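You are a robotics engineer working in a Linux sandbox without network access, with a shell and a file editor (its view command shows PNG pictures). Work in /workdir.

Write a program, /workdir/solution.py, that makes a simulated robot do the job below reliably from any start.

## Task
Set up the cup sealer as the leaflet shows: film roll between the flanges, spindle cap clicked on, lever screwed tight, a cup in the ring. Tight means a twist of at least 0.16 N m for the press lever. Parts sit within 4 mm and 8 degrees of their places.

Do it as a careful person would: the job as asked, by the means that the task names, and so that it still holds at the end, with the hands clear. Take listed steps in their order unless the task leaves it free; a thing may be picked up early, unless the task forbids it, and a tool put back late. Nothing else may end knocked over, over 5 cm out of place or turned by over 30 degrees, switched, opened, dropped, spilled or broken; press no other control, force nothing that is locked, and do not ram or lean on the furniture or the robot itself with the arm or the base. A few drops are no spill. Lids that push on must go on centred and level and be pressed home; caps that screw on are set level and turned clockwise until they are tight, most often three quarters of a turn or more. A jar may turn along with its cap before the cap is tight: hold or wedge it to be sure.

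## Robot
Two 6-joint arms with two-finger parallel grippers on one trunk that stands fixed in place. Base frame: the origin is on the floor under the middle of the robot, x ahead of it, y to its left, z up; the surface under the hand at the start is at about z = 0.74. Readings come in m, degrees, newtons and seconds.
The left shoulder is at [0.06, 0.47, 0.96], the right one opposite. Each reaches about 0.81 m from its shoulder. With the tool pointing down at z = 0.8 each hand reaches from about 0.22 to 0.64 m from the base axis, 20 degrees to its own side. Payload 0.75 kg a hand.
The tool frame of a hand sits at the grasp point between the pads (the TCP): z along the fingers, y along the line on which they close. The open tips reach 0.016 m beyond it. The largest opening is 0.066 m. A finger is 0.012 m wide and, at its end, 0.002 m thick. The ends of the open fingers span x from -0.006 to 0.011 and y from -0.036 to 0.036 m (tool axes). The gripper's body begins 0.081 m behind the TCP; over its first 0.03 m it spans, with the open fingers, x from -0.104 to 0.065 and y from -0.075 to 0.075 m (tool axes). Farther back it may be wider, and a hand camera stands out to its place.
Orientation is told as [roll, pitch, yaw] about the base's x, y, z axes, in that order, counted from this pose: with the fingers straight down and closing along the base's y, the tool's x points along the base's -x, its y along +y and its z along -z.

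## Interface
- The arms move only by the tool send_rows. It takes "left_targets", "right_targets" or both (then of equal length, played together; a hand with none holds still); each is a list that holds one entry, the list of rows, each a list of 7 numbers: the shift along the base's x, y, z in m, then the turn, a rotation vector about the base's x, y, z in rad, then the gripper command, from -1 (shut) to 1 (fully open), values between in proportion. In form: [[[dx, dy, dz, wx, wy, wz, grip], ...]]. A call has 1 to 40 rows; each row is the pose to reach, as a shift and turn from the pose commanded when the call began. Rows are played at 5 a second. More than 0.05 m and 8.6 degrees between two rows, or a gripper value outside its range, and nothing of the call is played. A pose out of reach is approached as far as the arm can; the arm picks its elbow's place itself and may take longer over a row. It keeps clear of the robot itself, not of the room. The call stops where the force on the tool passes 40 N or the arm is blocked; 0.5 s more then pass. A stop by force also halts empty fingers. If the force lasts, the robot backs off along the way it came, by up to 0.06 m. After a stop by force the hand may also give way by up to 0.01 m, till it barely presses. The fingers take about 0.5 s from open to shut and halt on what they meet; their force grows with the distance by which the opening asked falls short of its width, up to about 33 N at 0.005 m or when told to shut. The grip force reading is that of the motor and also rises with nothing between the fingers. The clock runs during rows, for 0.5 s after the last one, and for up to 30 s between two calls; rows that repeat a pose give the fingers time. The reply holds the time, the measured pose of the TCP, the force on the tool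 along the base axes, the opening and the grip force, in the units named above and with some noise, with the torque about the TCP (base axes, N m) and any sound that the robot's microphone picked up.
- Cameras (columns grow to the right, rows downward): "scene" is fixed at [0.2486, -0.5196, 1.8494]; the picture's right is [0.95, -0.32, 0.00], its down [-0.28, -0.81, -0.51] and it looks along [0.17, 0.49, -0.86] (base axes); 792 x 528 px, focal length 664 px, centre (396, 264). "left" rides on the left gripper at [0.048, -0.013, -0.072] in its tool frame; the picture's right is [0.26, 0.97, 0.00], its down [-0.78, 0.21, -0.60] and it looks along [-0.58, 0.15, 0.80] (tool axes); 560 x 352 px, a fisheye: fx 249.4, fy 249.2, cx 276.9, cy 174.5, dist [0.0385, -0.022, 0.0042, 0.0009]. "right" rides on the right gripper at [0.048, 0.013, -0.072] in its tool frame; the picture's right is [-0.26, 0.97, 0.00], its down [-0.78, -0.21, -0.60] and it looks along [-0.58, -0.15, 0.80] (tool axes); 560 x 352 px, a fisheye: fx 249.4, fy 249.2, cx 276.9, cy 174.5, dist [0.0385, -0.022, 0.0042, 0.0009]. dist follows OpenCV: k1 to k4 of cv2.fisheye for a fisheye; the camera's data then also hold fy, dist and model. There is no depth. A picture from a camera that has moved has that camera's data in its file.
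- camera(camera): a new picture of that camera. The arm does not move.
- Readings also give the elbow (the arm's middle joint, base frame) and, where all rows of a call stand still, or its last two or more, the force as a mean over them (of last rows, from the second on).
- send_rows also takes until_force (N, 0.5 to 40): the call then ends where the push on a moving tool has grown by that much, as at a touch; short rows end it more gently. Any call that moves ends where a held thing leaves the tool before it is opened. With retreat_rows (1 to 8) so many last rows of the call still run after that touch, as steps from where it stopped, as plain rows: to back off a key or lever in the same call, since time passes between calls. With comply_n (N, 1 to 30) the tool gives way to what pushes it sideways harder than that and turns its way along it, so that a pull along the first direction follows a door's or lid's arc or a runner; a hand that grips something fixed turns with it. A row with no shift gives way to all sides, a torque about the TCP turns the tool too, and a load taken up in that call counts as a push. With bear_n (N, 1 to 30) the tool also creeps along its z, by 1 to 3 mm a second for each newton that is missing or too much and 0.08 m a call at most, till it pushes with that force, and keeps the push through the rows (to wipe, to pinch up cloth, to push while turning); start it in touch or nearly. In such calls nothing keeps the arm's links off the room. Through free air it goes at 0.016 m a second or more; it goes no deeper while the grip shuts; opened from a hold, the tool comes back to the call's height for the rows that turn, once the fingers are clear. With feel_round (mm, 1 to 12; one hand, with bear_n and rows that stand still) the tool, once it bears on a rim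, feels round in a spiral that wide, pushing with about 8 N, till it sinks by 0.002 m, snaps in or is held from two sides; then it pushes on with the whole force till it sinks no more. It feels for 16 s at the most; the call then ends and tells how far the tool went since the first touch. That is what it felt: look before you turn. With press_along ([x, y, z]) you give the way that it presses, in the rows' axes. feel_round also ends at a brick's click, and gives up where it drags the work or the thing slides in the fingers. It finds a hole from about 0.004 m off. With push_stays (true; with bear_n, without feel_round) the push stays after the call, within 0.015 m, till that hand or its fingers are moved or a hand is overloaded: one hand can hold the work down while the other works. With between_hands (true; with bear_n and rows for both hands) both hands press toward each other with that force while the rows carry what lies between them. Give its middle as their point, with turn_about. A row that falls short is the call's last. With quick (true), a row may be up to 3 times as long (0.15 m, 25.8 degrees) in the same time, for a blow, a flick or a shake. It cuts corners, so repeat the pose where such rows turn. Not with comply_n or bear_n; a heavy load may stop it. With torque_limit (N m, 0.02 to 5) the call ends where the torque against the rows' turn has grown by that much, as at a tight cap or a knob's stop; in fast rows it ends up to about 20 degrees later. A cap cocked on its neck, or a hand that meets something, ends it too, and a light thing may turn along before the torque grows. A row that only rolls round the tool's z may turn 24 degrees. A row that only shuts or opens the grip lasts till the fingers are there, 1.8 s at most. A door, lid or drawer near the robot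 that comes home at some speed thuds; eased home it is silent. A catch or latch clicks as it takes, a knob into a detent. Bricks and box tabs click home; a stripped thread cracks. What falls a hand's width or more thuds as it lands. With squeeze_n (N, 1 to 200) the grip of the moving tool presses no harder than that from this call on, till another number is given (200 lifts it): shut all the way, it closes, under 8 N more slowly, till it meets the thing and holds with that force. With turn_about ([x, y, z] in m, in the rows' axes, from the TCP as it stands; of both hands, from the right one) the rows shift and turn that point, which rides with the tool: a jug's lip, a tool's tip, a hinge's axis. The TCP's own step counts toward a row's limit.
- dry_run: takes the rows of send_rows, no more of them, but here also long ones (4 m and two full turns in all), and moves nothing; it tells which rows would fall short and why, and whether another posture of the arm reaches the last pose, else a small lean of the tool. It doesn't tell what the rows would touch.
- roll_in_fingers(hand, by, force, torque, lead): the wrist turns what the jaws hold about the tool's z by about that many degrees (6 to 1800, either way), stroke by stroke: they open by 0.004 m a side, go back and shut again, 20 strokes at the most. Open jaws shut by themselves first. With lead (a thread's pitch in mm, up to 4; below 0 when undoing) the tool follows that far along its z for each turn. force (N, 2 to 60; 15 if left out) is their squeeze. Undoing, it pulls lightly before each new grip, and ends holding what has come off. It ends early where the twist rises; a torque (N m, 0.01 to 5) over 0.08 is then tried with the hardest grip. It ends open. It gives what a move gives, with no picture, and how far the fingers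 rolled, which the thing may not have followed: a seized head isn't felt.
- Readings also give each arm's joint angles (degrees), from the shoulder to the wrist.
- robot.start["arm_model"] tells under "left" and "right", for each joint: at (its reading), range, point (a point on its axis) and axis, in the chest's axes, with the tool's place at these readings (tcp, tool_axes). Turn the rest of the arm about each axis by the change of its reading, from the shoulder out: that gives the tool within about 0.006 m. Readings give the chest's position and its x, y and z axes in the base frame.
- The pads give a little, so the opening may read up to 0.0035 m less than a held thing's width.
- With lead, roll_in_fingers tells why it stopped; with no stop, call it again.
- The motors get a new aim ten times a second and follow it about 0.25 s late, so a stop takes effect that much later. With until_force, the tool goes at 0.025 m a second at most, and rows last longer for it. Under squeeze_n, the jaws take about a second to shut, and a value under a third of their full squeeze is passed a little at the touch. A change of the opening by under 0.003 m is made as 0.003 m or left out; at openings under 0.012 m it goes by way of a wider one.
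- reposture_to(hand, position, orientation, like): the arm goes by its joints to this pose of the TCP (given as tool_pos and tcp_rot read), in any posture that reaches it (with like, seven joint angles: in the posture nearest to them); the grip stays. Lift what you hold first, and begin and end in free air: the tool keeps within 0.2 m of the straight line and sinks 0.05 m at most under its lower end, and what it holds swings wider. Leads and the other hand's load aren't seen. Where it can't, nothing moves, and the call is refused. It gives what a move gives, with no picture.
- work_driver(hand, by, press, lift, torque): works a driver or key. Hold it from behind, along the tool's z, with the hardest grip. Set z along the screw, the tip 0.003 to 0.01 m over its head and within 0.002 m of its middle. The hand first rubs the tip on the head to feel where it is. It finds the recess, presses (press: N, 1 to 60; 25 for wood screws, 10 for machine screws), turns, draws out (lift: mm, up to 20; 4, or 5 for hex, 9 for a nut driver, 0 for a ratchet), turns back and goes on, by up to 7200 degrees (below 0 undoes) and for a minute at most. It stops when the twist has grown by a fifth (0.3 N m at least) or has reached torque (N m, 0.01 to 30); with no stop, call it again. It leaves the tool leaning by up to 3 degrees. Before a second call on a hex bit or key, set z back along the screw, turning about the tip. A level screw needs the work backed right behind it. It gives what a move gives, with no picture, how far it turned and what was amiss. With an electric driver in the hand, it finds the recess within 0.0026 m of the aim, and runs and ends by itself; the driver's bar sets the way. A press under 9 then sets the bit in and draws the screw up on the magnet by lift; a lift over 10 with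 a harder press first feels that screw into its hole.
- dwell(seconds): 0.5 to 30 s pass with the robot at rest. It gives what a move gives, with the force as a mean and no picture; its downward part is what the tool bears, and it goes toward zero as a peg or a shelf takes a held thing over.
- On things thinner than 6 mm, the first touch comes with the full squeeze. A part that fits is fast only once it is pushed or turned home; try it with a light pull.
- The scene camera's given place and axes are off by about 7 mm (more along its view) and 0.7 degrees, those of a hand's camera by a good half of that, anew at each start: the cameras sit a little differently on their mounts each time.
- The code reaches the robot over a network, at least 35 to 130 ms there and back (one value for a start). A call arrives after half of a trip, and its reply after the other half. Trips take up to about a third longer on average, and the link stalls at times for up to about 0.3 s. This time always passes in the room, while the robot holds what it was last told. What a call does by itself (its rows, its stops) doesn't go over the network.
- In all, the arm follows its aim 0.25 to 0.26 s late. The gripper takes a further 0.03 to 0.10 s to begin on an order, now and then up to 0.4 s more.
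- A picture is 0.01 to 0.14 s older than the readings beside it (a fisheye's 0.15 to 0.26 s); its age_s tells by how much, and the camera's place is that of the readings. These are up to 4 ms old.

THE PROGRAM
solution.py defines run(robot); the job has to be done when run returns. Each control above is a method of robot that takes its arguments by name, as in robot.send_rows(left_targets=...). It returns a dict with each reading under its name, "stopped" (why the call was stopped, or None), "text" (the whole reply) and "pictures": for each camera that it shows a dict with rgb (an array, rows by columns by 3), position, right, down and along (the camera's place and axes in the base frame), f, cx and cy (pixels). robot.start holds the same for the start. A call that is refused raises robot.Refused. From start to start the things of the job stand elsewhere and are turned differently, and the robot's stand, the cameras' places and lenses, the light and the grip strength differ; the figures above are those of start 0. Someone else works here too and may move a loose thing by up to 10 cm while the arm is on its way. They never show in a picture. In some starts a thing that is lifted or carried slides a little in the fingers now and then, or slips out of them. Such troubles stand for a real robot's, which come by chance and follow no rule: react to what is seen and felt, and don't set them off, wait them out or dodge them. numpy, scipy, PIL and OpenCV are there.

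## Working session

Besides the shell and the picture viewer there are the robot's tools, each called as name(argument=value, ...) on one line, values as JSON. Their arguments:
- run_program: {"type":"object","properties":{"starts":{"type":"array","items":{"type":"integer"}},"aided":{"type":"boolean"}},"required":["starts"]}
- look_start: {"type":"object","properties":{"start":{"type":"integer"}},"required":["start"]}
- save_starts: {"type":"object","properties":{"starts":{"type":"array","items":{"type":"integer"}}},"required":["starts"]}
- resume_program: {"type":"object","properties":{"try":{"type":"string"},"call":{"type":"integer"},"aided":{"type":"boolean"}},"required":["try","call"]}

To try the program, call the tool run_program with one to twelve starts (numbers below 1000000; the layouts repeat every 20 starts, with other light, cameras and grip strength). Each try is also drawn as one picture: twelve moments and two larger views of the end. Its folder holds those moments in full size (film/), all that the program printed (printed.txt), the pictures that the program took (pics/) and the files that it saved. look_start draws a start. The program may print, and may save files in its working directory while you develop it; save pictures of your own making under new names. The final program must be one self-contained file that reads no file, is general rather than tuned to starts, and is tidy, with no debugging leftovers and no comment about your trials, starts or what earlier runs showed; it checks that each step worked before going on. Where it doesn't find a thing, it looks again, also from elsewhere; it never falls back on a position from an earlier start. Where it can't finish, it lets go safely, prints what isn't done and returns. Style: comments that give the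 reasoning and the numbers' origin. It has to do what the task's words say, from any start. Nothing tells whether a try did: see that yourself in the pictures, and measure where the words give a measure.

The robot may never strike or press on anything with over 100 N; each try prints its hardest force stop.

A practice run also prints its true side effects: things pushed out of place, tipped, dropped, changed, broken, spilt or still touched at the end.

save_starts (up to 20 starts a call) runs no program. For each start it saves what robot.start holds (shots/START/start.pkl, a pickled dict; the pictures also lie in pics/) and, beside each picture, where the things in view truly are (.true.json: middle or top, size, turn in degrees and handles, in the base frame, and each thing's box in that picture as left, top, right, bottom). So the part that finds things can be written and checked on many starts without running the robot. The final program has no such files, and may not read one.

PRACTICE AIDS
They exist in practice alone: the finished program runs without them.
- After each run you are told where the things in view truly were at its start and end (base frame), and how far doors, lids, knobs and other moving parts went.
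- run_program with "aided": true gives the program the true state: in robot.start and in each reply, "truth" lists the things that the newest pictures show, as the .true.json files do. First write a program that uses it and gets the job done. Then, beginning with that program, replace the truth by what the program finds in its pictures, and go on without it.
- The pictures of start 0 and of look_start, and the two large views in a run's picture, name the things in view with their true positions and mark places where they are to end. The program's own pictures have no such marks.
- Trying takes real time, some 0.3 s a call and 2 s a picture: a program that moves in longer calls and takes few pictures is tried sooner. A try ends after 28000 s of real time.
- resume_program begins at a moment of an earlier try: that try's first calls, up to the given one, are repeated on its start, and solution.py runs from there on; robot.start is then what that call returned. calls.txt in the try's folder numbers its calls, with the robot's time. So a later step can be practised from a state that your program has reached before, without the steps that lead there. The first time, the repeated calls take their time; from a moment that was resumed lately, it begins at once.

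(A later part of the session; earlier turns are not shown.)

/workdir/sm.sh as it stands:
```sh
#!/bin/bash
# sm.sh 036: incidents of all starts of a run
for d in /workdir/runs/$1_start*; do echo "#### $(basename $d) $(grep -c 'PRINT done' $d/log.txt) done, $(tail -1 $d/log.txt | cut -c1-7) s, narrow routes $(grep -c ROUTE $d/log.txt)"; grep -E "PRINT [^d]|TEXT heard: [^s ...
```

run_program(starts=[313,314,317,318,319,320,322,323,325,331,332,336])

```text
start 313: the program ran to its end; ended at 1755 s after 604 calls; force stops 0; side effects: none; picture: runs/059_start313/film.png
truly, at the start (base frame, m): orange flange middle [0.507, -0.138, 0.788], turned 85.0 degrees; orange flange middle [0.5, -0.22, 0.788], turned 85.0 degrees; film roll middle [0.368, -0.099, 0.776], turned 170.0 degrees; steel roller middle [0.68, 0.241, 0.766], turned 104.0 degrees; blue winder middle [0.603, 0.33, 0.766], turned 83.0 degrees; drip pan middle [0.357, 0.526, 0.756], turned 4.0 degrees; cup ring middle [0.333, 0.293, 0.75], turned -89.0 degrees; plastic cup middle [0.476, 0.304, 0.792], turned -82.0 degrees; spindle cap middle [0.566, -0.29, 0.768], turned -93.0 degrees; press lever middle [0.571, 0.596, 0.753], turned 145.0 degrees; roll rest middle [0.368, -0.099, 0.746], turned -101.0 degrees
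truly, at the end (base frame, m): orange flange middle [0.615, 0.169, 1.054], turned 180.0 degrees; orange flange middle [0.615, 0.018, 1.054], turned 3.0 degrees; film roll middle [0.615, 0.094, 1.054], turned 0.0 degrees; steel roller middle [0.444, 0.101, 0.905], turned 0.0 degrees; blue winder middle [0.481, 0.092, 1.012], turned 180.0 degrees; drip pan middle [0.37, 0.101, 0.771], turned -90.0 degrees; cup ring middle [0.371, 0.1, 0.88], turned -49.0 degrees; plastic cup middle [0.372, 0.101, 0.84], turned -97.0 degrees; spindle cap middle [0.615, -0.006, 1.055], turned 0.0 degrees; press lever middle [0.528, 0.1, 1.09], turned 117.0 degrees; lever block middle [0.49, 0.48, 0.765], turned -90.0 degrees

start 314: the program ran to its end; ended at 1802 s after 648 calls; force stops 0; side effects: none; picture: runs/059_start314/film.png
truly, at the start (base frame, m): orange flange middle [0.501, -0.072, 0.788], turned 88.0 degrees; orange flange middle [0.498, -0.154, 0.788], turned 88.0 degrees; film roll middle [0.38, -0.151, 0.776], turned -177.0 degrees; steel roller middle [0.72, 0.277, 0.766], turned 155.0 degrees; blue winder middle [0.578, 0.335, 0.766], turned 79.0 degrees; drip pan middle [0.423, 0.508, 0.756], turned -67.0 degrees; cup ring middle [0.326, 0.301, 0.75], turned 39.0 degrees; plastic cup middle [0.48, 0.32, 0.792], turned -90.0 degrees; spindle cap middle [0.355, -0.277, 0.768], turned -124.0 degrees; press lever middle [0.553, 0.51, 0.844], turned -88.0 degrees; roll rest middle [0.38, -0.151, 0.746], turned -88.0 degrees; flange rest middle [0.5, -0.113, 0.753], turned -92.0 degrees
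truly, at the end (base frame, m): orange flange middle [0.615, 0.169, 1.054], turned -180.0 degrees; orange flange middle [0.615, 0.019, 1.054], turned 0.0 degrees; film roll middle [0.615, 0.094, 1.054], turned 0.0 degrees; steel roller middle [0.445, 0.101, 0.905], turned 0.0 degrees; blue winder middle [0.48, 0.091, 1.012], turned 0.0 degrees; drip pan middle [0.37, 0.099, 0.771], turned -90.0 degrees; cup ring middle [0.372, 0.101, 0.88], turned 157.0 degrees; plastic cup middle [0.373, 0.1, 0.84], turned 18.0 degrees; spindle cap middle [0.615, -0.006, 1.055], turned 0.0 degrees; press lever middle [0.528, 0.1, 1.09], turned 141.0 degrees

start 317: the program ran to its end; ended at 1580 s after 548 calls; force stops 0; side effects: none; picture: runs/059_start317/film.png
truly, at the start (base frame, m): orange flange middle [0.472, -0.062, 0.788], turned 113.0 degrees; orange flange middle [0.504, -0.138, 0.788], turned 113.0 degrees; film roll middle [0.344, -0.104, 0.776], turned -162.0 degrees; steel roller middle [0.666, 0.325, 0.766], turned 87.0 degrees; blue winder middle [0.59, 0.32, 0.766], turned 83.0 degrees; drip pan middle [0.325, 0.501, 0.756], turned -12.0 degrees; cup ring middle [0.331, 0.27, 0.75], turned -83.0 degrees; plastic cup middle [0.472, 0.315, 0.792], turned -79.0 degrees; spindle cap middle [0.47, -0.329, 0.768], turned -108.0 degrees; press lever middle [0.507, 0.549, 0.753], turned -52.0 degrees; roll rest middle [0.344, -0.104, 0.746], turned -73.0 degrees
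truly, at the end (base frame, m): orange flange middle [0.615, 0.169, 1.054], turned 180.0 degrees; orange flange middle [0.615, 0.018, 1.054], turned -1.0 degrees; film roll middle [0.615, 0.094, 1.054], turned 0.0 degrees; steel roller middle [0.445, 0.1, 0.905], turned 0.0 degrees; blue winder middle [0.481, 0.09, 1.012], turned 0.0 degrees; drip pan middle [0.37, 0.101, 0.771], turned -90.0 degrees; cup ring middle [0.373, 0.1, 0.88], turned -119.0 degrees; plastic cup middle [0.373, 0.099, 0.84], turned 2.0 degrees; spindle cap middle [0.615, -0.006, 1.055], turned 0.0 degrees; press lever middle [0.528, 0.1, 1.09], turned 149.0 degrees; lever block middle [0.49, 0.48, 0.765], turned -90.0 degrees

start 318: the program ran to its end; ended at 1651 s after 613 calls; force stops 0; side effects: none; picture: runs/059_start318/film.png
truly, at the start (base frame, m): orange flange middle [0.565, -0.204, 0.788], turned 91.0 degrees; orange flange middle [0.566, -0.286, 0.788], turned 91.0 degrees; film roll middle [0.42, -0.123, 0.776], turned -140.0 degrees; steel roller middle [0.681, 0.271, 0.766], turned 62.0 degrees; blue winder middle [0.598, 0.33, 0.766], turned 90.0 degrees; drip pan middle [0.338, 0.459, 0.756], turned 7.0 degrees; cup ring middle [0.333, 0.222, 0.75], turned -95.0 degrees; plastic cup middle [0.475, 0.228, 0.792], turned 163.0 degrees; spindle cap middle [0.434, -0.238, 0.768], turned -56.0 degrees; press lever middle [0.584, 0.547, 0.753], turned 138.0 degrees; roll rest middle [0.419, -0.123, 0.746], turned -51.0 degrees; cap rest middle [0.434, -0.237, 0.746], turned -56.0 degrees
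truly, at the end (base frame, m): orange flange middle [0.615, 0.119, 1.054], turned -180.0 degrees; orange flange middle [0.615, -0.031, 1.054], turned 0.0 degrees; film roll middle [0.615, 0.044, 1.054], turned 0.0 degrees; steel roller middle [0.444, 0.051, 0.905], turned 0.0 degrees; blue winder middle [0.48, 0.041, 1.012], turned 0.0 degrees; drip pan middle [0.37, 0.051, 0.771], turned -90.0 degrees; cup ring middle [0.373, 0.051, 0.88], turned -111.0 degrees; plastic cup middle [0.373, 0.051, 0.84], turned 131.0 degrees; spindle cap middle [0.615, -0.056, 1.055], turned 0.0 degrees; press lever middle [0.528, 0.05, 1.09], turned -177.0 degrees; lever block middle [0.49, 0.43, 0.765], turned -90.0 degrees

start 319: the program ran to its end; ended at 1698 s after 598 calls; force stops 0; side effects: none; picture: runs/059_start319/film.png
truly, at the start (base frame, m): orange flange middle [0.499, -0.147, 0.788], turned 125.0 degrees; orange flange middle [0.547, -0.214, 0.788], turned 125.0 degrees; film roll middle [0.332, -0.152, 0.776], turned -151.0 degrees; steel roller middle [0.648, 0.323, 0.766], turned 120.0 degrees; blue winder middle [0.573, 0.314, 0.766], turned 85.0 degrees; drip pan middle [0.332, 0.473, 0.756], turned 43.0 degrees; cup ring middle [0.331, 0.318, 0.75], turned -78.0 degrees; plastic cup middle [0.471, 0.282, 0.792], turned -94.0 degrees; spindle cap middle [0.411, -0.355, 0.768], turned -55.0 degrees; press lever middle [0.496, 0.42, 0.753], turned -60.0 degrees; roll rest middle [0.332, -0.152, 0.746], turned -62.0 degrees
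truly, at the end (base frame, m): orange flange middle [0.615, 0.169, 1.054], turned -180.0 degrees; orange flange middle [0.615, 0.018, 1.054], turned -1.0 degrees; film roll middle [0.615, 0.094, 1.054], turned 0.0 degrees; steel roller middle [0.445, 0.1, 0.905], turned 0.0 degrees; blue winder middle [0.48, 0.09, 1.012], turned 0.0 degrees; drip pan middle [0.37, 0.099, 0.771], turned -90.0 degrees; cup ring middle [0.371, 0.101, 0.88], turned 110.0 degrees; plastic cup middle [0.371, 0.1, 0.84], turned -157.0 degrees; spindle cap middle [0.615, -0.006, 1.055], turned 0.0 degrees; press lever middle [0.528, 0.1, 1.09], turned 90.0 degrees; cap rest middle [0.412, -0.354, 0.746], turned -55.0 degrees; lever block middle [0.49, 0.48, 0.765], turned -90.0 degrees

start 320: the program ran to its end; ended at 1667 s after 565 calls; force stops 0; side effects: none; picture: runs/059_start320/film.png
truly, at the start (base frame, m): orange flange middle [0.523, -0.117, 0.788], turned 100.0 degrees; orange flange middle [0.538, -0.198, 0.788], turned 100.0 degrees; film roll middle [0.317, -0.122, 0.776], turned 180.0 degrees; steel roller middle [0.639, 0.268, 0.766], turned 47.0 degrees; blue winder middle [0.543, 0.315, 0.766], turned 86.0 degrees; drip pan middle [0.302, 0.485, 0.756], turned 94.0 degrees; cup ring middle [0.308, 0.321, 0.75], turned -87.0 degrees; plastic cup middle [0.44, 0.289, 0.792], turned -103.0 degrees; spindle cap middle [0.388, -0.287, 0.768], turned -72.0 degrees; press lever middle [0.436, 0.479, 0.844], turned -91.0 degrees; roll rest middle [0.317, -0.122, 0.746], turned -91.0 degrees
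truly, at the end (base frame, m): orange flange middle [0.565, 0.169, 1.054], turned -180.0 degrees; orange flange middle [0.565, 0.019, 1.054], turned 0.0 degrees; film roll middle [0.565, 0.094, 1.054], turned 0.0 degrees; steel roller middle [0.395, 0.099, 0.905], turned 0.0 degrees; blue winder middle [0.43, 0.09, 1.012], turned 0.0 degrees; drip pan middle [0.32, 0.101, 0.771], turned -90.0 degrees; cup ring middle [0.323, 0.101, 0.88], turned 86.0 degrees; plastic cup middle [0.323, 0.1, 0.84], turned -157.0 degrees; spindle cap middle [0.565, -0.006, 1.055], turned 0.0 degrees; press lever middle [0.478, 0.1, 1.09], turned -131.0 degrees; lever block middle [0.437, 0.478, 0.765], turned -91.0 degrees

start 322: the program ran to its end; ended at 1811 s after 746 calls; force stops 0; side effects: none; picture: runs/059_start322/film.png
truly, at the start (base frame, m): orange flange middle [0.53, -0.248, 0.788], turned 118.0 degrees; orange flange middle [0.569, -0.321, 0.788], turned 118.0 degrees; film roll middle [0.325, -0.261, 0.776], turned 142.0 degrees; steel roller middle [0.633, 0.25, 0.766], turned 74.0 degrees; blue winder middle [0.575, 0.23, 0.767], turned 1.0 degrees; drip pan middle [0.358, 0.479, 0.756], turned -41.0 degrees; cup ring middle [0.333, 0.187, 0.75], turned -101.0 degrees; plastic cup middle [0.48, 0.22, 0.792], turned -90.0 degrees; spindle cap middle [0.434, -0.428, 0.768], turned -72.0 degrees; press lever middle [0.54, 0.325, 0.753], turned 163.0 degrees; roll rest middle [0.325, -0.261, 0.746], turned -129.0 degrees
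truly, at the end (base frame, m): orange flange middle [0.615, 0.069, 1.054], turned -180.0 degrees; orange flange middle [0.615, -0.081, 1.054], turned -1.0 degrees; film roll middle [0.615, -0.006, 1.054], turned 0.0 degrees; steel roller middle [0.445, 0.001, 0.905], turned 0.0 degrees; blue winder middle [0.481, -0.01, 1.012], turned 0.0 degrees; drip pan middle [0.37, 0.001, 0.771], turned -90.0 degrees; cup ring middle [0.372, 0.001, 0.88], turned -162.0 degrees; plastic cup middle [0.372, 0.001, 0.84], turned 24.0 degrees; spindle cap middle [0.615, -0.106, 1.055], turned 0.0 degrees; press lever middle [0.528, 0.0, 1.09], turned 73.0 degrees; cap rest middle [0.433, -0.428, 0.746], turned -72.0 degrees

start 323: the program ran to its end; ended at 1789 s after 604 calls; force stops 0; side effects: none; picture: runs/059_start323/film.png
truly, at the start (base frame, m): orange flange middle [0.555, -0.161, 0.788], turned 56.0 degrees; orange flange middle [0.509, -0.229, 0.788], turned 56.0 degrees; film roll middle [0.351, -0.153, 0.776], turned -169.0 degrees; steel roller middle [0.657, 0.29, 0.766], turned 34.0 degrees; blue winder middle [0.565, 0.346, 0.766], turned 90.0 degrees; drip pan middle [0.324, 0.476, 0.756], turned -67.0 degrees; cup ring middle [0.339, 0.298, 0.75], turned -99.0 degrees; plastic cup middle [0.48, 0.32, 0.792], turned -90.0 degrees; spindle cap middle [0.356, -0.337, 0.768], turned -70.0 degrees; press lever middle [0.476, 0.394, 0.753], turned -47.0 degrees; roll rest middle [0.351, -0.153, 0.746], turned -80.0 degrees
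truly, at the end (base frame, m): orange flange middle [0.615, 0.169, 1.054], turned -180.0 degrees; orange flange middle [0.615, 0.018, 1.054], turned -1.0 degrees; film roll middle [0.615, 0.094, 1.054], turned 0.0 degrees; steel roller middle [0.445, 0.1, 0.905], turned 0.0 degrees; blue winder middle [0.481, 0.092, 1.012], turned 0.0 degrees; drip pan middle [0.37, 0.101, 0.771], turned -90.0 degrees; cup ring middle [0.372, 0.1, 0.88], turned -92.0 degrees; plastic cup middle [0.372, 0.101, 0.84], turned -44.0 degrees; spindle cap middle [0.615, -0.006, 1.055], turned 0.0 degrees; press lever middle [0.528, 0.1, 1.09], turned -159.0 degrees; cap rest middle [0.356, -0.337, 0.746], turned -70.0 degrees; lever block middle [0.49, 0.48, 0.765], turned -90.0 degrees

start 325: the program ran to its end; ended at 1829 s after 674 calls; force stops 0; side effects: none; picture: runs/059_start325/film.png
truly, at the start (base frame, m): orange flange middle [0.466, -0.194, 0.788], turned 75.0 degrees; orange flange middle [0.445, -0.274, 0.788], turned 75.0 degrees; film roll middle [0.327, -0.18, 0.776], turned -169.0 degrees; steel roller middle [0.68, 0.215, 0.766], turned 130.0 degrees; blue winder middle [0.588, 0.279, 0.766], turned 77.0 degrees; drip pan middle [0.352, 0.501, 0.756], turned 119.0 degrees; cup ring middle [0.336, 0.308, 0.75], turned -113.0 degrees; plastic cup middle [0.48, 0.257, 0.792], turned -86.0 degrees; spindle cap middle [0.42, -0.362, 0.768], turned -56.0 degrees; press lever middle [0.562, 0.411, 0.753], turned -33.0 degrees; roll rest middle [0.327, -0.18, 0.746], turned -80.0 degrees; flange rest middle [0.456, -0.234, 0.753], turned -105.0 degrees
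truly, at the end (base frame, m): orange flange middle [0.615, 0.119, 1.054], turned 180.0 degrees; orange flange middle [0.615, -0.031, 1.054], turned 0.0 degrees; film roll middle [0.615, 0.044, 1.054], turned 0.0 degrees; steel roller middle [0.445, 0.05, 0.905], turned 0.0 degrees; blue winder middle [0.48, 0.04, 1.012], turned 0.0 degrees; drip pan middle [0.37, 0.05, 0.771], turned -89.0 degrees; cup ring middle [0.372, 0.051, 0.88], turned 99.0 degrees; plastic cup middle [0.372, 0.051, 0.84], turned -104.0 degrees; spindle cap middle [0.615, -0.056, 1.055], turned 0.0 degrees; press lever middle [0.528, 0.05, 1.09], turned -17.0 degrees; cap rest middle [0.421, -0.361, 0.746], turned -55.0 degrees; lever block middle [0.49, 0.43, 0.765], turned -90.0 degrees

start 331: the program ran to its end; ended at 1758 s after 594 calls; force stops 0; side effects: none; picture: runs/059_start331/film.png
truly, at the start (base frame, m): orange flange middle [0.537, -0.124, 0.788], turned 63.0 degrees; orange flange middle [0.499, -0.198, 0.788], turned 63.0 degrees; film roll middle [0.385, -0.076, 0.776], turned 178.0 degrees; steel roller middle [0.72, 0.288, 0.766], turned 74.0 degrees; blue winder middle [0.624, 0.372, 0.766], turned 87.0 degrees; drip pan middle [0.35, 0.524, 0.756], turned -155.0 degrees; cup ring middle [0.329, 0.302, 0.75], turned -101.0 degrees; plastic cup middle [0.495, 0.298, 0.792], turned -121.0 degrees; spindle cap middle [0.328, -0.202, 0.768], turned -61.0 degrees; press lever middle [0.398, 0.528, 0.765], turned 146.0 degrees; roll rest middle [0.385, -0.075, 0.746], turned -88.0 degrees; cap rest middle [0.328, -0.202, 0.746], turned -61.0 degrees
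truly, at the end (base frame, m): orange flange middle [0.615, 0.169, 1.054], turned -180.0 degrees; orange flange middle [0.615, 0.018, 1.054], turned 0.0 degrees; film roll middle [0.615, 0.094, 1.054], turned 0.0 degrees; steel roller middle [0.444, 0.1, 0.905], turned 0.0 degrees; blue winder middle [0.48, 0.09, 1.012], turned 0.0 degrees; drip pan middle [0.37, 0.1, 0.771], turned -90.0 degrees; cup ring middle [0.372, 0.1, 0.88], turned 36.0 degrees; plastic cup middle [0.372, 0.1, 0.84], turned -96.0 degrees; spindle cap middle [0.615, -0.006, 1.055], turned 0.0 degrees; press lever middle [0.528, 0.1, 1.09], turned -98.0 degrees; lever block middle [0.495, 0.479, 0.765], turned -93.0 degrees

start 332: the program ran to its end; ended at 1618 s after 573 calls; force stops 0; side effects: none; picture: runs/059_start332/film.png
truly, at the start (base frame, m): orange flange middle [0.52, -0.159, 0.788], turned 85.0 degrees; orange flange middle [0.512, -0.241, 0.788], turned 85.0 degrees; film roll middle [0.355, -0.176, 0.776], turned 155.0 degrees; steel roller middle [0.651, 0.313, 0.766], turned 99.0 degrees; blue winder middle [0.59, 0.336, 0.766], turned 85.0 degrees; drip pan middle [0.339, 0.517, 0.756], turned -103.0 degrees; cup ring middle [0.331, 0.348, 0.75], turned -161.0 degrees; plastic cup middle [0.48, 0.325, 0.792], turned -90.0 degrees; spindle cap middle [0.357, -0.311, 0.768], turned -61.0 degrees; press lever middle [0.504, 0.569, 0.753], turned -37.0 degrees; roll rest middle [0.355, -0.176, 0.746], turned -115.0 degrees
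truly, at the end (base frame, m): orange flange middle [0.615, 0.169, 1.054], turned -180.0 degrees; orange flange middle [0.615, 0.018, 1.054], turned 0.0 degrees; film roll middle [0.615, 0.094, 1.054], turned 0.0 degrees; steel roller middle [0.445, 0.101, 0.905], turned 0.0 degrees; blue winder middle [0.48, 0.092, 1.012], turned 0.0 degrees; drip pan middle [0.37, 0.101, 0.771], turned -90.0 degrees; cup ring middle [0.372, 0.101, 0.88], turned 27.0 degrees; plastic cup middle [0.372, 0.101, 0.84], turned 31.0 degrees; spindle cap middle [0.615, -0.006, 1.055], turned 0.0 degrees; press lever middle [0.528, 0.1, 1.09], turned 150.0 degrees; lever block middle [0.49, 0.48, 0.765], turned -90.0 degrees; cap rest middle [0.356, -0.312, 0.746], turned -61.0 degrees

start 336: the program ran to its end; ended at 1769 s after 648 calls; force stops 0; side effects: none; picture: runs/059_start336/film.png
truly, at the start (base frame, m): orange flange middle [0.495, -0.098, 0.788], turned 50.0 degrees; orange flange middle [0.442, -0.161, 0.788], turned 50.0 degrees; film roll middle [0.31, -0.153, 0.776], turned -165.0 degrees; steel roller middle [0.688, 0.307, 0.766], turned 135.0 degrees; blue winder middle [0.577, 0.318, 0.766], turned 96.0 degrees; drip pan middle [0.353, 0.561, 0.756], turned -164.0 degrees; cup ring middle [0.338, 0.29, 0.75], turned -70.0 degrees; plastic cup middle [0.477, 0.339, 0.792], turned 176.0 degrees; spindle cap middle [0.349, -0.334, 0.768], turned -106.0 degrees; press lever middle [0.579, 0.546, 0.753], turned 176.0 degrees; roll rest middle [0.31, -0.153, 0.746], turned -75.0 degrees; flange rest middle [0.469, -0.129, 0.753], turned -130.0 degrees
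truly, at the end (base frame, m): orange flange middle [0.615, 0.169, 1.054], turned 180.0 degrees; orange flange middle [0.615, 0.018, 1.054], turned -1.0 degrees; film roll middle [0.615, 0.094, 1.054], turned 0.0 degrees; steel roller middle [0.445, 0.1, 0.905], turned 0.0 degrees; blue winder middle [0.48, 0.09, 1.012], turned 0.0 degrees; drip pan middle [0.37, 0.1, 0.771], turned -89.0 degrees; cup ring middle [0.371, 0.1, 0.88], turned -48.0 degrees; plastic cup middle [0.371, 0.099, 0.84], turned 108.0 degrees; spindle cap middle [0.615, -0.006, 1.055], turned 0.0 degrees; press lever middle [0.528, 0.1, 1.09], turned -159.0 degrees; cap rest middle [0.349, -0.333, 0.746], turned -105.0 degrees; lever block middle [0.49, 0.48, 0.765], turned -90.0 degrees
```

```bash
cd /workdir; ./sm.sh 059; for d in runs/059_start*; do echo $d $(grep -E "torque" $d/log.txt | tail -8 | awk '{print $3}' | tr '\n' ' ') idle $(grep -E "torque" $d/log.txt | head -4 | awk '{print $3}' | tr '\n' ' '); done; cat runs/059_start313/printed.txt | head -30; ls runs/059_start313 | grep -v "^f[0-9]" | tr '\n' ' '
```

```text
#### 059_start313 10 done, 1755.0  s, narrow routes 0
 803.3 PRINT winder: the winder has not stayed in its place | finish<install
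#### 059_start314 10 done, 1801.8  s, narrow routes 0
1109.9 PRINT cup: the cup is not where it was | close_fit<take<pick<bring<install
#### 059_start317 10 done, 1580.2  s, narrow routes 2
#### 059_start318 10 done, 1650.5  s, narrow routes 1
#### 059_start319 10 done, 1698.0  s, narrow routes 0
#### 059_start320 10 done, 1666.9  s, narrow routes 2
#### 059_start322 10 done, 1811.3  s, narrow routes 1
#### 059_start323 10 done, 1789.3  s, narrow routes 0
 575.5  enter False depth 2.9
 609.2 PRINT outer flange: a straight move of the right hand leaves its reach | trace<line<g<put<bring<install
#### 059_start325 10 done, 1828.7  s, narrow routes 0
#### 059_start331 10 done, 1758.3  s, narrow routes 0
1204.5 PRINT lever: the lever is not where it was | close_fit<pick<bring<install
#### 059_start332 10 done, 1618.0  s, narrow routes 0
#### 059_start336 10 done, 1769.1  s, narrow routes 0
 890.5 PRINT pan: the pan is not where it was | close_fit<pick<bring<install
runs/059_start313 0.19 0.19 0.39 0.42 0.43 0.38 0.62 0.55 idle 0.22 0.26 0.23 0.16
runs/059_start314 0.15 0.03 0.21 0.34 0.35 0.43 0.42 0.42 idle 0.17 0.19 0.18 0.21
runs/059_start317 0.25 0.24 0.22 0.21 0.23 0.66 0.66 0.66 idle 0.19 0.24 0.18 0.16
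runs/059_start318 0.15 0.18 0.13 0.15 0.18 0.41 0.45 0.39 idle 0.16 0.19 0.14 0.13
runs/059_start319 0.18 0.21 0.22 0.37 0.37 0.59 0.59 0.60 idle 0.21 0.18 0.17 0.16
runs/059_start320 0.23 0.24 0.21 0.23 0.46 0.44 0.29 0.59 idle 0.22 0.22 0.17 0.14
runs/059_start322 0.08 0.08 0.08 0.10 0.31 0.54 0.53 0.52 idle 0.10 0.14 0.11 0.13
runs/059_start323 0.25 0.21 0.21 0.19 0.21 0.43 0.64 0.69 idle 0.15 0.22 0.19 0.20
runs/059_start325 0.22 0.31 0.32 0.35 0.41 0.36 0.51 0.40 idle 0.16 0.15 0.13 0.18
runs/059_start331 0.17 0.19 0.15 0.19 0.09 0.58 0.47 0.50 idle 0.22 0.20 0.19 0.19
runs/059_start332 0.21 0.16 0.21 0.19 0.10 0.52 0.52 0.50 idle 0.16 0.17 0.13 0.11
runs/059_start336 0.11 0.15 0.15 0.14 0.12 0.36 0.37 0.37 idle 0.08 0.03 0.12 0.07
calls.txt cap.pkl cup.pkl film film.png film_roll.pkl hold01.pkl hold02.pkl hold03.pkl hold04.pkl hold05.pkl hold06.pkl hold07.pkl hold08.pkl hold09.pkl hold10.pkl hold11.pkl inner_flange.pkl lever.pkl log.txt outer_flange.pkl pan.pkl pics printed.txt ring.pkl roller.pkl solution.py winder.pkl 
```

```bash
cd /workdir && awk '/===== winder/,/PRINT done: winder/' runs/059_start313/log.txt | cut -c1-190 | head -90
```

```text
 710.1 ===== winder
 710.1 choose winder 0.81 left 0 p [-6.9  1.2 58. ] z [ 1.  -0.2  0. ]
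 726.3   travel l [ 11.  44.  63.  -0.  71. -98.] err [ 0.2  0.1 -0.4  0.   0.4  0.2]
 726.3   fit f037 fit<close_fit share 0.75 agree 0.75 (0.75/157) z [ 0.2 -0.  -0.1  0.  -1.3 -0.5] sealer 0.68/123
 726.3 choose winder 0.81 left 0 p [-7.  0. 58.] z [ 1. -0.  0.]
 740.0   travel l [ 8. 49. 56.  0. 75. 90.] err [-0.1  0.2  0.  -0.1 -0.1 -0. ]
 740.0   fit f038 fit<close_fit share 0.77 agree 0.78 (0.76/157 0.79/85) z [ 0.1 -0.   0.  -0.1  0.1  0.1] sealer 0.68/123 -
 742.5   line l err [ 0.2  0.3 -1.1] F [-2.   0.2 -0.9] q [ 8. 52. 59. -0. 70. 90.]
 742.5   settle [ 0.2  0.3 -1.1]
 742.5   fit f039 fit<close_fit share 0.78 agree 0.79 (0.76/157 0.80/85 0.81/97) z [-0.1  0.  -0.  -0.1  0.1 -0. ] sealer 0.68/123 - -
 745.4   line l err [0.4 1.1 1.6] F [-6.5  1.4  0.9] q [ 8. 54. 59.  0. 67. 90.]
 746.8   settle [0.4 0.6 0.1]
 751.9   line l err [ 0.4 -0.3 -1.4] F [ 2.5 -1.5 -2.3] q [ 8. 49. 58.  0. 73. 90.]
 751.9   fit f040 check_hold<check_hold share 0.81 agree 0.81 (0.81/68) z [-0.   0.6  0.1 -0.6  0.1  0.6] sealer -
 751.9   HOLD True turn [-0.   1.8  0.1] shift [-1.5  0.2  1.5]
 760.7   travel l [ 46.  18.  71. -24.  72. 140.] err [ 0.1  0.   0.1  0.2  0.3 -0.1]
 767.5   travel r [ 47.  13.  80.  11.  35. -87.] err [0.2 0.2 0.2 0.2 0.1 0.1]
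 775.6   travel r [ 67.  21.  66. -25.  52.  66.] err [-0.1  0.   0.2 -0.5 -0.2  0.2]
 783.4   travel r [  0. -24.  96.   0. 108.   0.] err [ 0.2 -0.3 -0.4  0.1  0.1  0.1]
 783.4   fit f041 check_hold<check_hold share 0.73 agree 0.75 (0.78/69 0.63/109 0.84/57) z [ 0.1 -0.5 -0.1  0.9 -0.4 -0.5] sealer 0.74/447 0.67/425 0.69/312
 783.4   HOLD True turn [ 0.1 -1.6 -0.1] shift [ 2.2 -0.5 -1.4]
 786.7   line l err [1.5 0.4 0.1] F [ 4.8 -3.9  1.8] q [ 45.  16.  77. -23.  66. 141.]
 788.2   settle [-0.5  0.5  0.1]
 791.2   line l err [-0.1 -2.6  1.8] F [ 3.3 -4.   1.9] q [ 45.  17.  79. -23.  63. 143.]
 791.2  enter True depth 7.4
 793.2   line l err [-0.1 -1.3  2.3] F [-1.3  0.8 10.3] q [ 45.  17.  80. -24.  62. 143.]
 793.2  slide to 0.0: short 3.0
 794.4   grip 14.9 force 31.1
 795.8   grip 27.8 force 0.0
 798.9   line l err [ 0.4 -2.7 -2.9] F [ 3.  -4.1  1.7] q [ 49.  12.  78. -24.  70. 143.]
 803.3   travel l [ 65.  17.  83. -50.  62. 116.] err [-0.   0.5 -0.5 -0.   0.1 -0.2]
 803.3   fit f042 fit<measure share 0.80 agree 0.81 (0.85/75 0.78/161) z [-1.8 -0.  -0.5 -0.3  0.4  2.2] sealer 0.74/499 0.71/363
 803.3 MEASURE winder short 10.4 aside 0.8 tilt 6.4
 803.3 PRINT winder: the winder has not stayed in its place | finish<install
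 811.2   travel l [ -0. -24.  96.  -0. 108.  -0.] err [ 0.2 -0.4  0.3  0.   0.   0.4]
 818.6   travel r [54. 22. 73.  9. 29. 89.] err [-0.   0.2  0.1 -0.3  0.2  0. ]
 824.5   travel r [ 37.  30.  69.  70.  42. 125.] err [-0.   0.  -0.  -0.1  0.   0.2]
 824.5   fit f043 fit<<lambda> share 0.69 agree 0.69 (0.76/170 0.62/163) z [-1.5  0.   0.  -0.  -0.3  3.4] sealer 0.71/553 0.70/341
 824.5   fit f044 fit<<lambda> share 0.69 agree 0.69 (0.77/170 0.61/164) z [-0.6  0.   0.  -0.  -0.2  1.4] sealer 0.71/553 0.70/341
 824.5   fit f045 fit<<lambda> share 0.69 agree 0.69 (0.77/170 0.61/165) z [-1.4  0.   0.  -0.  -0.5  0.8] sealer 0.71/553 0.70/341
 824.5   fit f046 fit<<lambda> share 0.69 agree 0.69 (0.76/170 0.62/163) z [-0.6  0.   0.  -0.  -0.1  0.3] sealer 0.71/553 0.70/341
 824.5   adopt f047 4 best agree 0.69 share 0.69 colour 0.99 support 231 [ 475.4   88.8 1021.6]
 824.5 FIND find_in_seat winder True [ 475.4   88.8 1021.6] [  0.7  99.5 -10.2]
 824.5 choose winder 1.16 left 0 p [6.9 1.2 0. ] z [-1.  -0.2  0. ]
 849.0   travel r [  0. -24.  96.   0. 108.   0.] err [-0.  -0.2  0.2  0.4 -0.3 -0.2]
 856.2   travel l [  41.   11.   75.   -3.   59. -136.] err [ 0.   0.3 -0.3 -0.1 -0.  -0.1]
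 856.2   fit f048 fit<close_fit share 0.85 agree 0.85 (0.85/81) z [ 0.1 -0.  -0.1  0.   0.1 -0.3] sealer 0.75/315
 856.2 choose winder 1.16 left 0 p [6.1 3.5 0. ] z [-0.9 -0.5  0. ]
 869.4   travel l [ 63.  11.  97. -65.  55.   8.] err [-0.1 -0.4  0.2  0.  -0.2 -0.3]
 869.4   fit f049 fit<close_fit share 0.80 agree 0.81 (0.84/82 0.78/147) z [-0.1  0.   0.   0.   0.5  0.2] sealer 0.75/315 0.72/213
 872.0   line l err [-0.6  1.9 -2.2] F [-0.4  0.4  0. ] q [ 59.  14.  95. -67.  51.   8.]
 873.4   settle [ 0.6  0.4 -0.6]
 873.4   fit f050 fit<close_fit share 0.78 agree 0.79 (0.85/81 0.78/147 0.76/166) z [-0.  -0.  -0.   0.  -0.1 -0. ] sealer 0.75/315 0.72/213 0.71/157
 876.4   line l err [ 1.1  0.9 -0.5] F [-1.1  3.1 -2. ] q [ 56.  17.  93. -67.  48.   7.]
 877.8   settle [ 1.   0.8 -0.2]
 882.8   line l err [-1.3 -0.1  2. ] F [-0.1 -0.7 -0.2] q [ 57.  14.  85. -59.  53.  -5.]
 882.8   fit f051 check_hold<check_hold share 0.75 agree 0.75 (0.75/121) z [ 0.   0.2 -0.2 -1.  -0.3  0.3] sealer 0.74/163
 882.8   HOLD True turn [ 0.1  0.5 -0.4] shift [-2.4 -0.3  0.7]
 886.2   travel l [ 52.  20.  71. -34.  65. -30.] err [-0.  -0.1 -0.1  0.2 -0.  -0.4]
 892.9   travel r [ 45.  16.  72.  16.  47. -77.] err [ 0.1  0.3 -0.1  0.1  0.2  0. ]
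 903.5   travel r [ 73.  13.  72. -29.  55.  71.] err [ 0.   0.1 -0.2 -0.2  0.2  0. ]
 912.3   travel r [  0. -24.  96.   0. 108.   0.] err [-0.2 -0.4  0.1  0.1 -0.  -0.1]
 912.3   fit f052 check_hold<check_hold share 0.69 agree 0.70 (0.75/121 0.59/101 0.76/33) z [-0.1  0.1 -0.2 -0.8  0.4 -0.2] sealer 0.75/272 0.72/430 0.70/305
 912.3   HOLD True turn [-0.1  0.2 -0.2] shift [-2.1  0.5 -0.5]
 915.5   line l err [ 0.  -1.2 -0.6] F [ 1.6 -0.5 -0.3] q [ 52.  20.  75. -35.  61. -28.]
 916.9   settle [-0.7  0.5 -1.2]
 919.7   line l err [ 0.1 -1.3  4. ] F [ 4.5 -6.9  6.3] q [ 52.  20.  78. -36.  59. -28.]
 919.7  enter True depth 6.0
 921.7   line l err [-0.  -1.3  8.7] F [-1.2  2.4 11.3] q [ 52.  20.  78. -37.  58. -27.]
 929.5   wiggle 0.002 3.0 [ 0.2 -2.1 -5.5] F [ 0.7 -2.6  6.6]
 931.1   line l err [ 0.7 -2.4 -1.9] F [ 0.3 -2.3 11.7] q [ 52.  21.  78. -36.  58. -26.]
 931.1  slide to 0.0: short -1.9
 932.3   grip 14.4 force 30.9
 933.7   grip 27.4 force 0.0
 936.7   line l err [-1.6 -1.  -0.4] F [-1.9  2.6 -2.4] q [ 56.  15.  78. -35.  65. -26.]
 944.2   travel l [  49.   24.   54.  -16.   77. -163.] err [-0.1  0.4  0.1  0.1 -0.2  0.1]
 944.2   fit f053 fit<measure share 0.78 agree 0.78 (0.80/140 0.77/143) z [ 0.1 -0.  -0.  -0.   1.7  0.3] sealer 0.72/333 0.74/411
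 944.2 MEASURE winder short -0.1 aside 2.4 tilt 0.2
 944.2 PRINT done: winder | 
```

```bash
cd /workdir && awk '/===== outer flange/,/PRINT done: outer/' runs/059_start323/log.txt | cut -c1-190 | head -70
```

```text
 472.2 ===== outer flange
 472.2 choose outer flange 1.06 right 1 p [-5.1  0.9 20.1] z [ 0.6 -0.1 -0.8]
 483.7   travel l [ -0. -24.  96.  -0. 108.  -0.] err [ 0.2  0.1 -0.6  0.   0.2  0.1]
 490.0   travel r [ 28.  32.  80.  -0.  67. -32.] err [-0.  -0.1  0.2 -0.1  0.  -0.1]
 490.0   fit f022 fit<close_fit share 0.73 agree 0.73 (0.73/167) z [-0.1  0.1  0.  -0.1 -0.7  0.4] sealer 0.75/71
 490.0 choose outer flange 1.06 right 1 p [-5.1  0.  20.1] z [ 0.6 -0.  -0.8]
 499.2   travel r [  11.   26.  122.  105.   36. -139.] err [ 0.   0.6 -0.1  0.7  0.  -0.7]
 499.2   fit f023 fit<close_fit share 0.76 agree 0.76 (0.73/167 0.79/224) z [ 0.1 -0.1  0.  -0.2 -0.2  0. ] sealer 0.75/71 0.74/196
 501.8   line r err [-0.6 -0.4  2. ] F [ 0.4 -0.4 -2.3] q [  14.   31.  118.  109.   35. -142.]
 501.8   settle [-0.6 -0.4  2. ]
 501.8   fit f024 fit<close_fit share 0.76 agree 0.75 (0.73/167 0.79/225 0.75/244) z [ 0.1 -0.1  0.1 -0.  -0.1  0.1] sealer 0.75/71 0.74/196 0.72/199
 504.9   line r err [ 0.  -1.1  0.5] F [-2.  -1.  -1.4] q [  16.   35.  114.  111.   34. -143.]
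 504.9   settle [ 0.  -1.1  0.5]
 510.0   line r err [0.1 0.5 2.7] F [ 2.6 -0.1 -3.1] q [  16.   26.  114.   98.   32. -127.]
 510.0   fit f025 check_hold<check_hold share 0.75 agree 0.75 (0.75/237) z [-0.5  0.1 -0.5 -0.2 -0.2 -0.1] sealer 0.74/266
 510.0   HOLD True turn [-0.7  0.4 -0.7] shift [-0.5 -0.3 -0.3]
 522.1   travel r [ 32.  39.  76. 147.  38. 113.] err [ 0.  -0.4  0.1 -0.1  0.3  0.2]
 529.5   travel l [42. 30. 57.  8. 36. 44.] err [-0.2 -0.  -0.1  0.2  0.5 -0.3]
 536.9   travel l [ 29.  25.  65.  55.  33. 140.] err [ 0.  -0.1  0.3 -0.3 -0.2  0.2]
 544.1   travel l [ -0. -24.  96.  -0. 108.  -0.] err [-0.1 -0.3  0.2  0.2 -0.1 -0.1]
 544.1   fit f026 check_hold<check_hold share 0.74 agree 0.74 (0.72/240 0.75/146 0.75/131) z [ 0.3  0.1  0.3 -0.1  0.   0.1] sealer 0.73/91 0.67/87 0.65/119
 544.1   HOLD True turn [0.5 0.3 0.4] shift [-0.3  0.   0.1]
 547.5   line r err [-0.6  0.4 -0.9] F [ 1.1  0.7 -1.8] q [ 34.  41.  73. 147.  35. 112.]
 548.9   settle [-0.1  0.2 -0.3]
 552.0   line r err [ 3.9 -5.   1.2] F [-6.3 -8.7 -2.1] q [ 34.  43.  69. 148.  33. 112.]
 559.8   wiggle 0.002 2.0 [ 2.1 -1.5  1.2] F [ 1.  -1.9 -0.8]
 567.7   wiggle 0.004 2.0 [ 2.4 -0.9  0.3] F [8.1 3.6 2.3]
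 575.5   wiggle 0.006 2.0 [ 2.7 -3.   1.2] F [ 4.4 -1.4 -0.2]
 575.5  enter False depth 2.9
 578.2   line r err [ 1.8 -0.  -2.6] F [ 3.9  2.1 -1.1] q [ 32.  39.  76. 146.  37. 113.]
 586.6   travel l [42. 31. 58.  9. 35. 43.] err [ 0.   0.2 -0.2 -0.1  0.1  0.1]
 598.5   travel l [  33.   27.   57.   19.   37. -160.] err [ 0.1  0.2  0.2  0.2 -0.2 -0.3]
 609.2   travel l [ -0. -24.  96.  -0. 108.  -0.] err [-0.1  0.  -0.3 -0.   0.3  0.2]
 609.2   fit f027 check_hold<check_hold share 0.75 agree 0.75 (0.75/243 0.76/155 0.74/123) z [ 0.1 -4.5  0.1  0.9  0.2 -0.4] sealer 0.68/103 0.70/90 0.68/127
 609.2   HOLD True turn [  0.2 -13.6   0.2] shift [ 2.2  0.2 -0.9]
 609.2 PRINT outer flange: a straight move of the right hand leaves its reach | trace<line<g<put<bring<install
 627.2   travel r [ 35.  37.  54.  17.  31. -83.] err [ 0.1 -0.3  0.1 -0.7 -0.2  0.5]
 634.9   travel l [38. 32. 54. 29. 36. 77.] err [ 0.1 -0.2  0.  -0.1  0.1  0.1]
 640.4   travel l [ 26.  28.  63.  68.  39. 115.] err [ 0.   0.3  0.   0.4 -0.2 -0.6]
 647.4   travel l [ -0. -24.  96.  -0. 108.  -0.] err [-0.3 -0.1 -0.1 -0.2 -0.1  0. ]
 647.4   fit f028 check_hold<check_hold share 0.76 agree 0.76 (0.77/242 0.75/149 0.75/134) z [ 0.2 -0.1  0.3  0.1  0.5  0. ] sealer - 0.70/117 0.67/123
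 647.4   HOLD True turn [ 0.2 -0.4  0.5] shift [0.3 0.6 0.1]
 650.6   line r err [ 0.3 -1.1  0.5] F [-2.6 -1.4 -2.3] q [ 37.  40.  47.  13.  34. -78.]
 650.6   settle [ 0.3 -1.1  0.5]
 653.7   line r err [0.9 0.2 0.2] F [-2.9 -2.1 -1.9] q [ 38.  44.  40.  10.  37. -75.]
 653.7  enter True depth 10.2
 656.1   line r err [ 0.7 -0.9  0.7] F [6.2 3.5 1.8] q [ 39.  47.  35.   8.  39. -73.]
 656.1  slide to 12.6: short 13.5
 657.4   grip 35.8 force 33.3
 658.8   grip 48.7 force 0.0
 661.7   line r err [ 0.4  1.2 -5.4] F [ 1.6  0.8 -0.6] q [ 38.  32.  58.  12.  32. -77.]
 670.1   travel r [ 50.  35.  49. -27.  45.  87.] err [-0.1  0.3 -0.5 -0.1  0.3  0.3]
 670.1   fit f029 fit<measure share 0.80 agree 0.80 (0.78/201 0.82/132) z [-0.4 -0.  -0.1  0.1 -0.4 -0.4] sealer 0.63/60 0.74/125
 670.1 MEASURE outer flange short 14.1 aside 0.2 tilt 0.5
 670.1 slide outer flange 1.09 to 0 right 1 p [-2.  -3.5 20.9] z [ 0.3  0.4 -0.9]
 684.1   travel r [ 29.  39.  79. 135.  50. 111.] err [-0.  -0.2  0.4  0.3 -0.1 -0.2]
 684.1   fit f030 fit<close_fit share 0.80 agree 0.80 (0.77/202 0.82/131 0.82/198) z [-0.  -0.  -0.   0.1  0.  -0.5] sealer 0.63/60 0.74/125 0.70/228
 686.8   line r err [-0.5 -0.4  0.4] F [-1.6 -1.5 -0.7] q [ 31.  44.  69. 134.  45. 114.]
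 686.8   settle [-0.5 -0.4  0.4]
 686.8   fit f031 fit<close_fit share 0.81 agree 0.81 (0.77/203 0.82/133 0.82/198 0.82/203) z [-0.  -0.   0.  -0.1  0.  -0.1] sealer 0.63/60 0.74/125 0.70/228 0.71/193
 690.0   line r err [-0.1  1.   0.3] F [-0.8 -0.4 -0.6] q [ 33.  49.  59. 131.  40. 119.]
 690.0   settle [-0.1  1.   0.3]
 694.5   line r err [ 0.2 -1.5  0.8] F [ 1.4 -1.9 -1.6] q [ 34.  50.  57. 132.  39. 119.]
 694.5  slide to 0.0: short 1.5
 695.7   grip 35.9 force 32.6
 697.1   grip 49.0 force 0.1
 700.2   line r err [ 0.5  1.  -2. ] F [ 2.5  0.9 -1.6] q [ 31.  41.  77. 137.  49. 110.]
 707.4   travel r [39. 28. 65. 29. 22. 91.] err [-0.1  0.1 -0.4  0.   0.1  0. ]
 707.4   fit f032 fit<measure share 0.78 agree 0.77 (0.79/181 0.76/143) z [-0.1 -0.   0.2  0.1  0.  -0.8] sealer 0.67/214 0.70/351
 707.4 MEASURE outer flange short 1.9 aside 1.2 tilt 0.4
```

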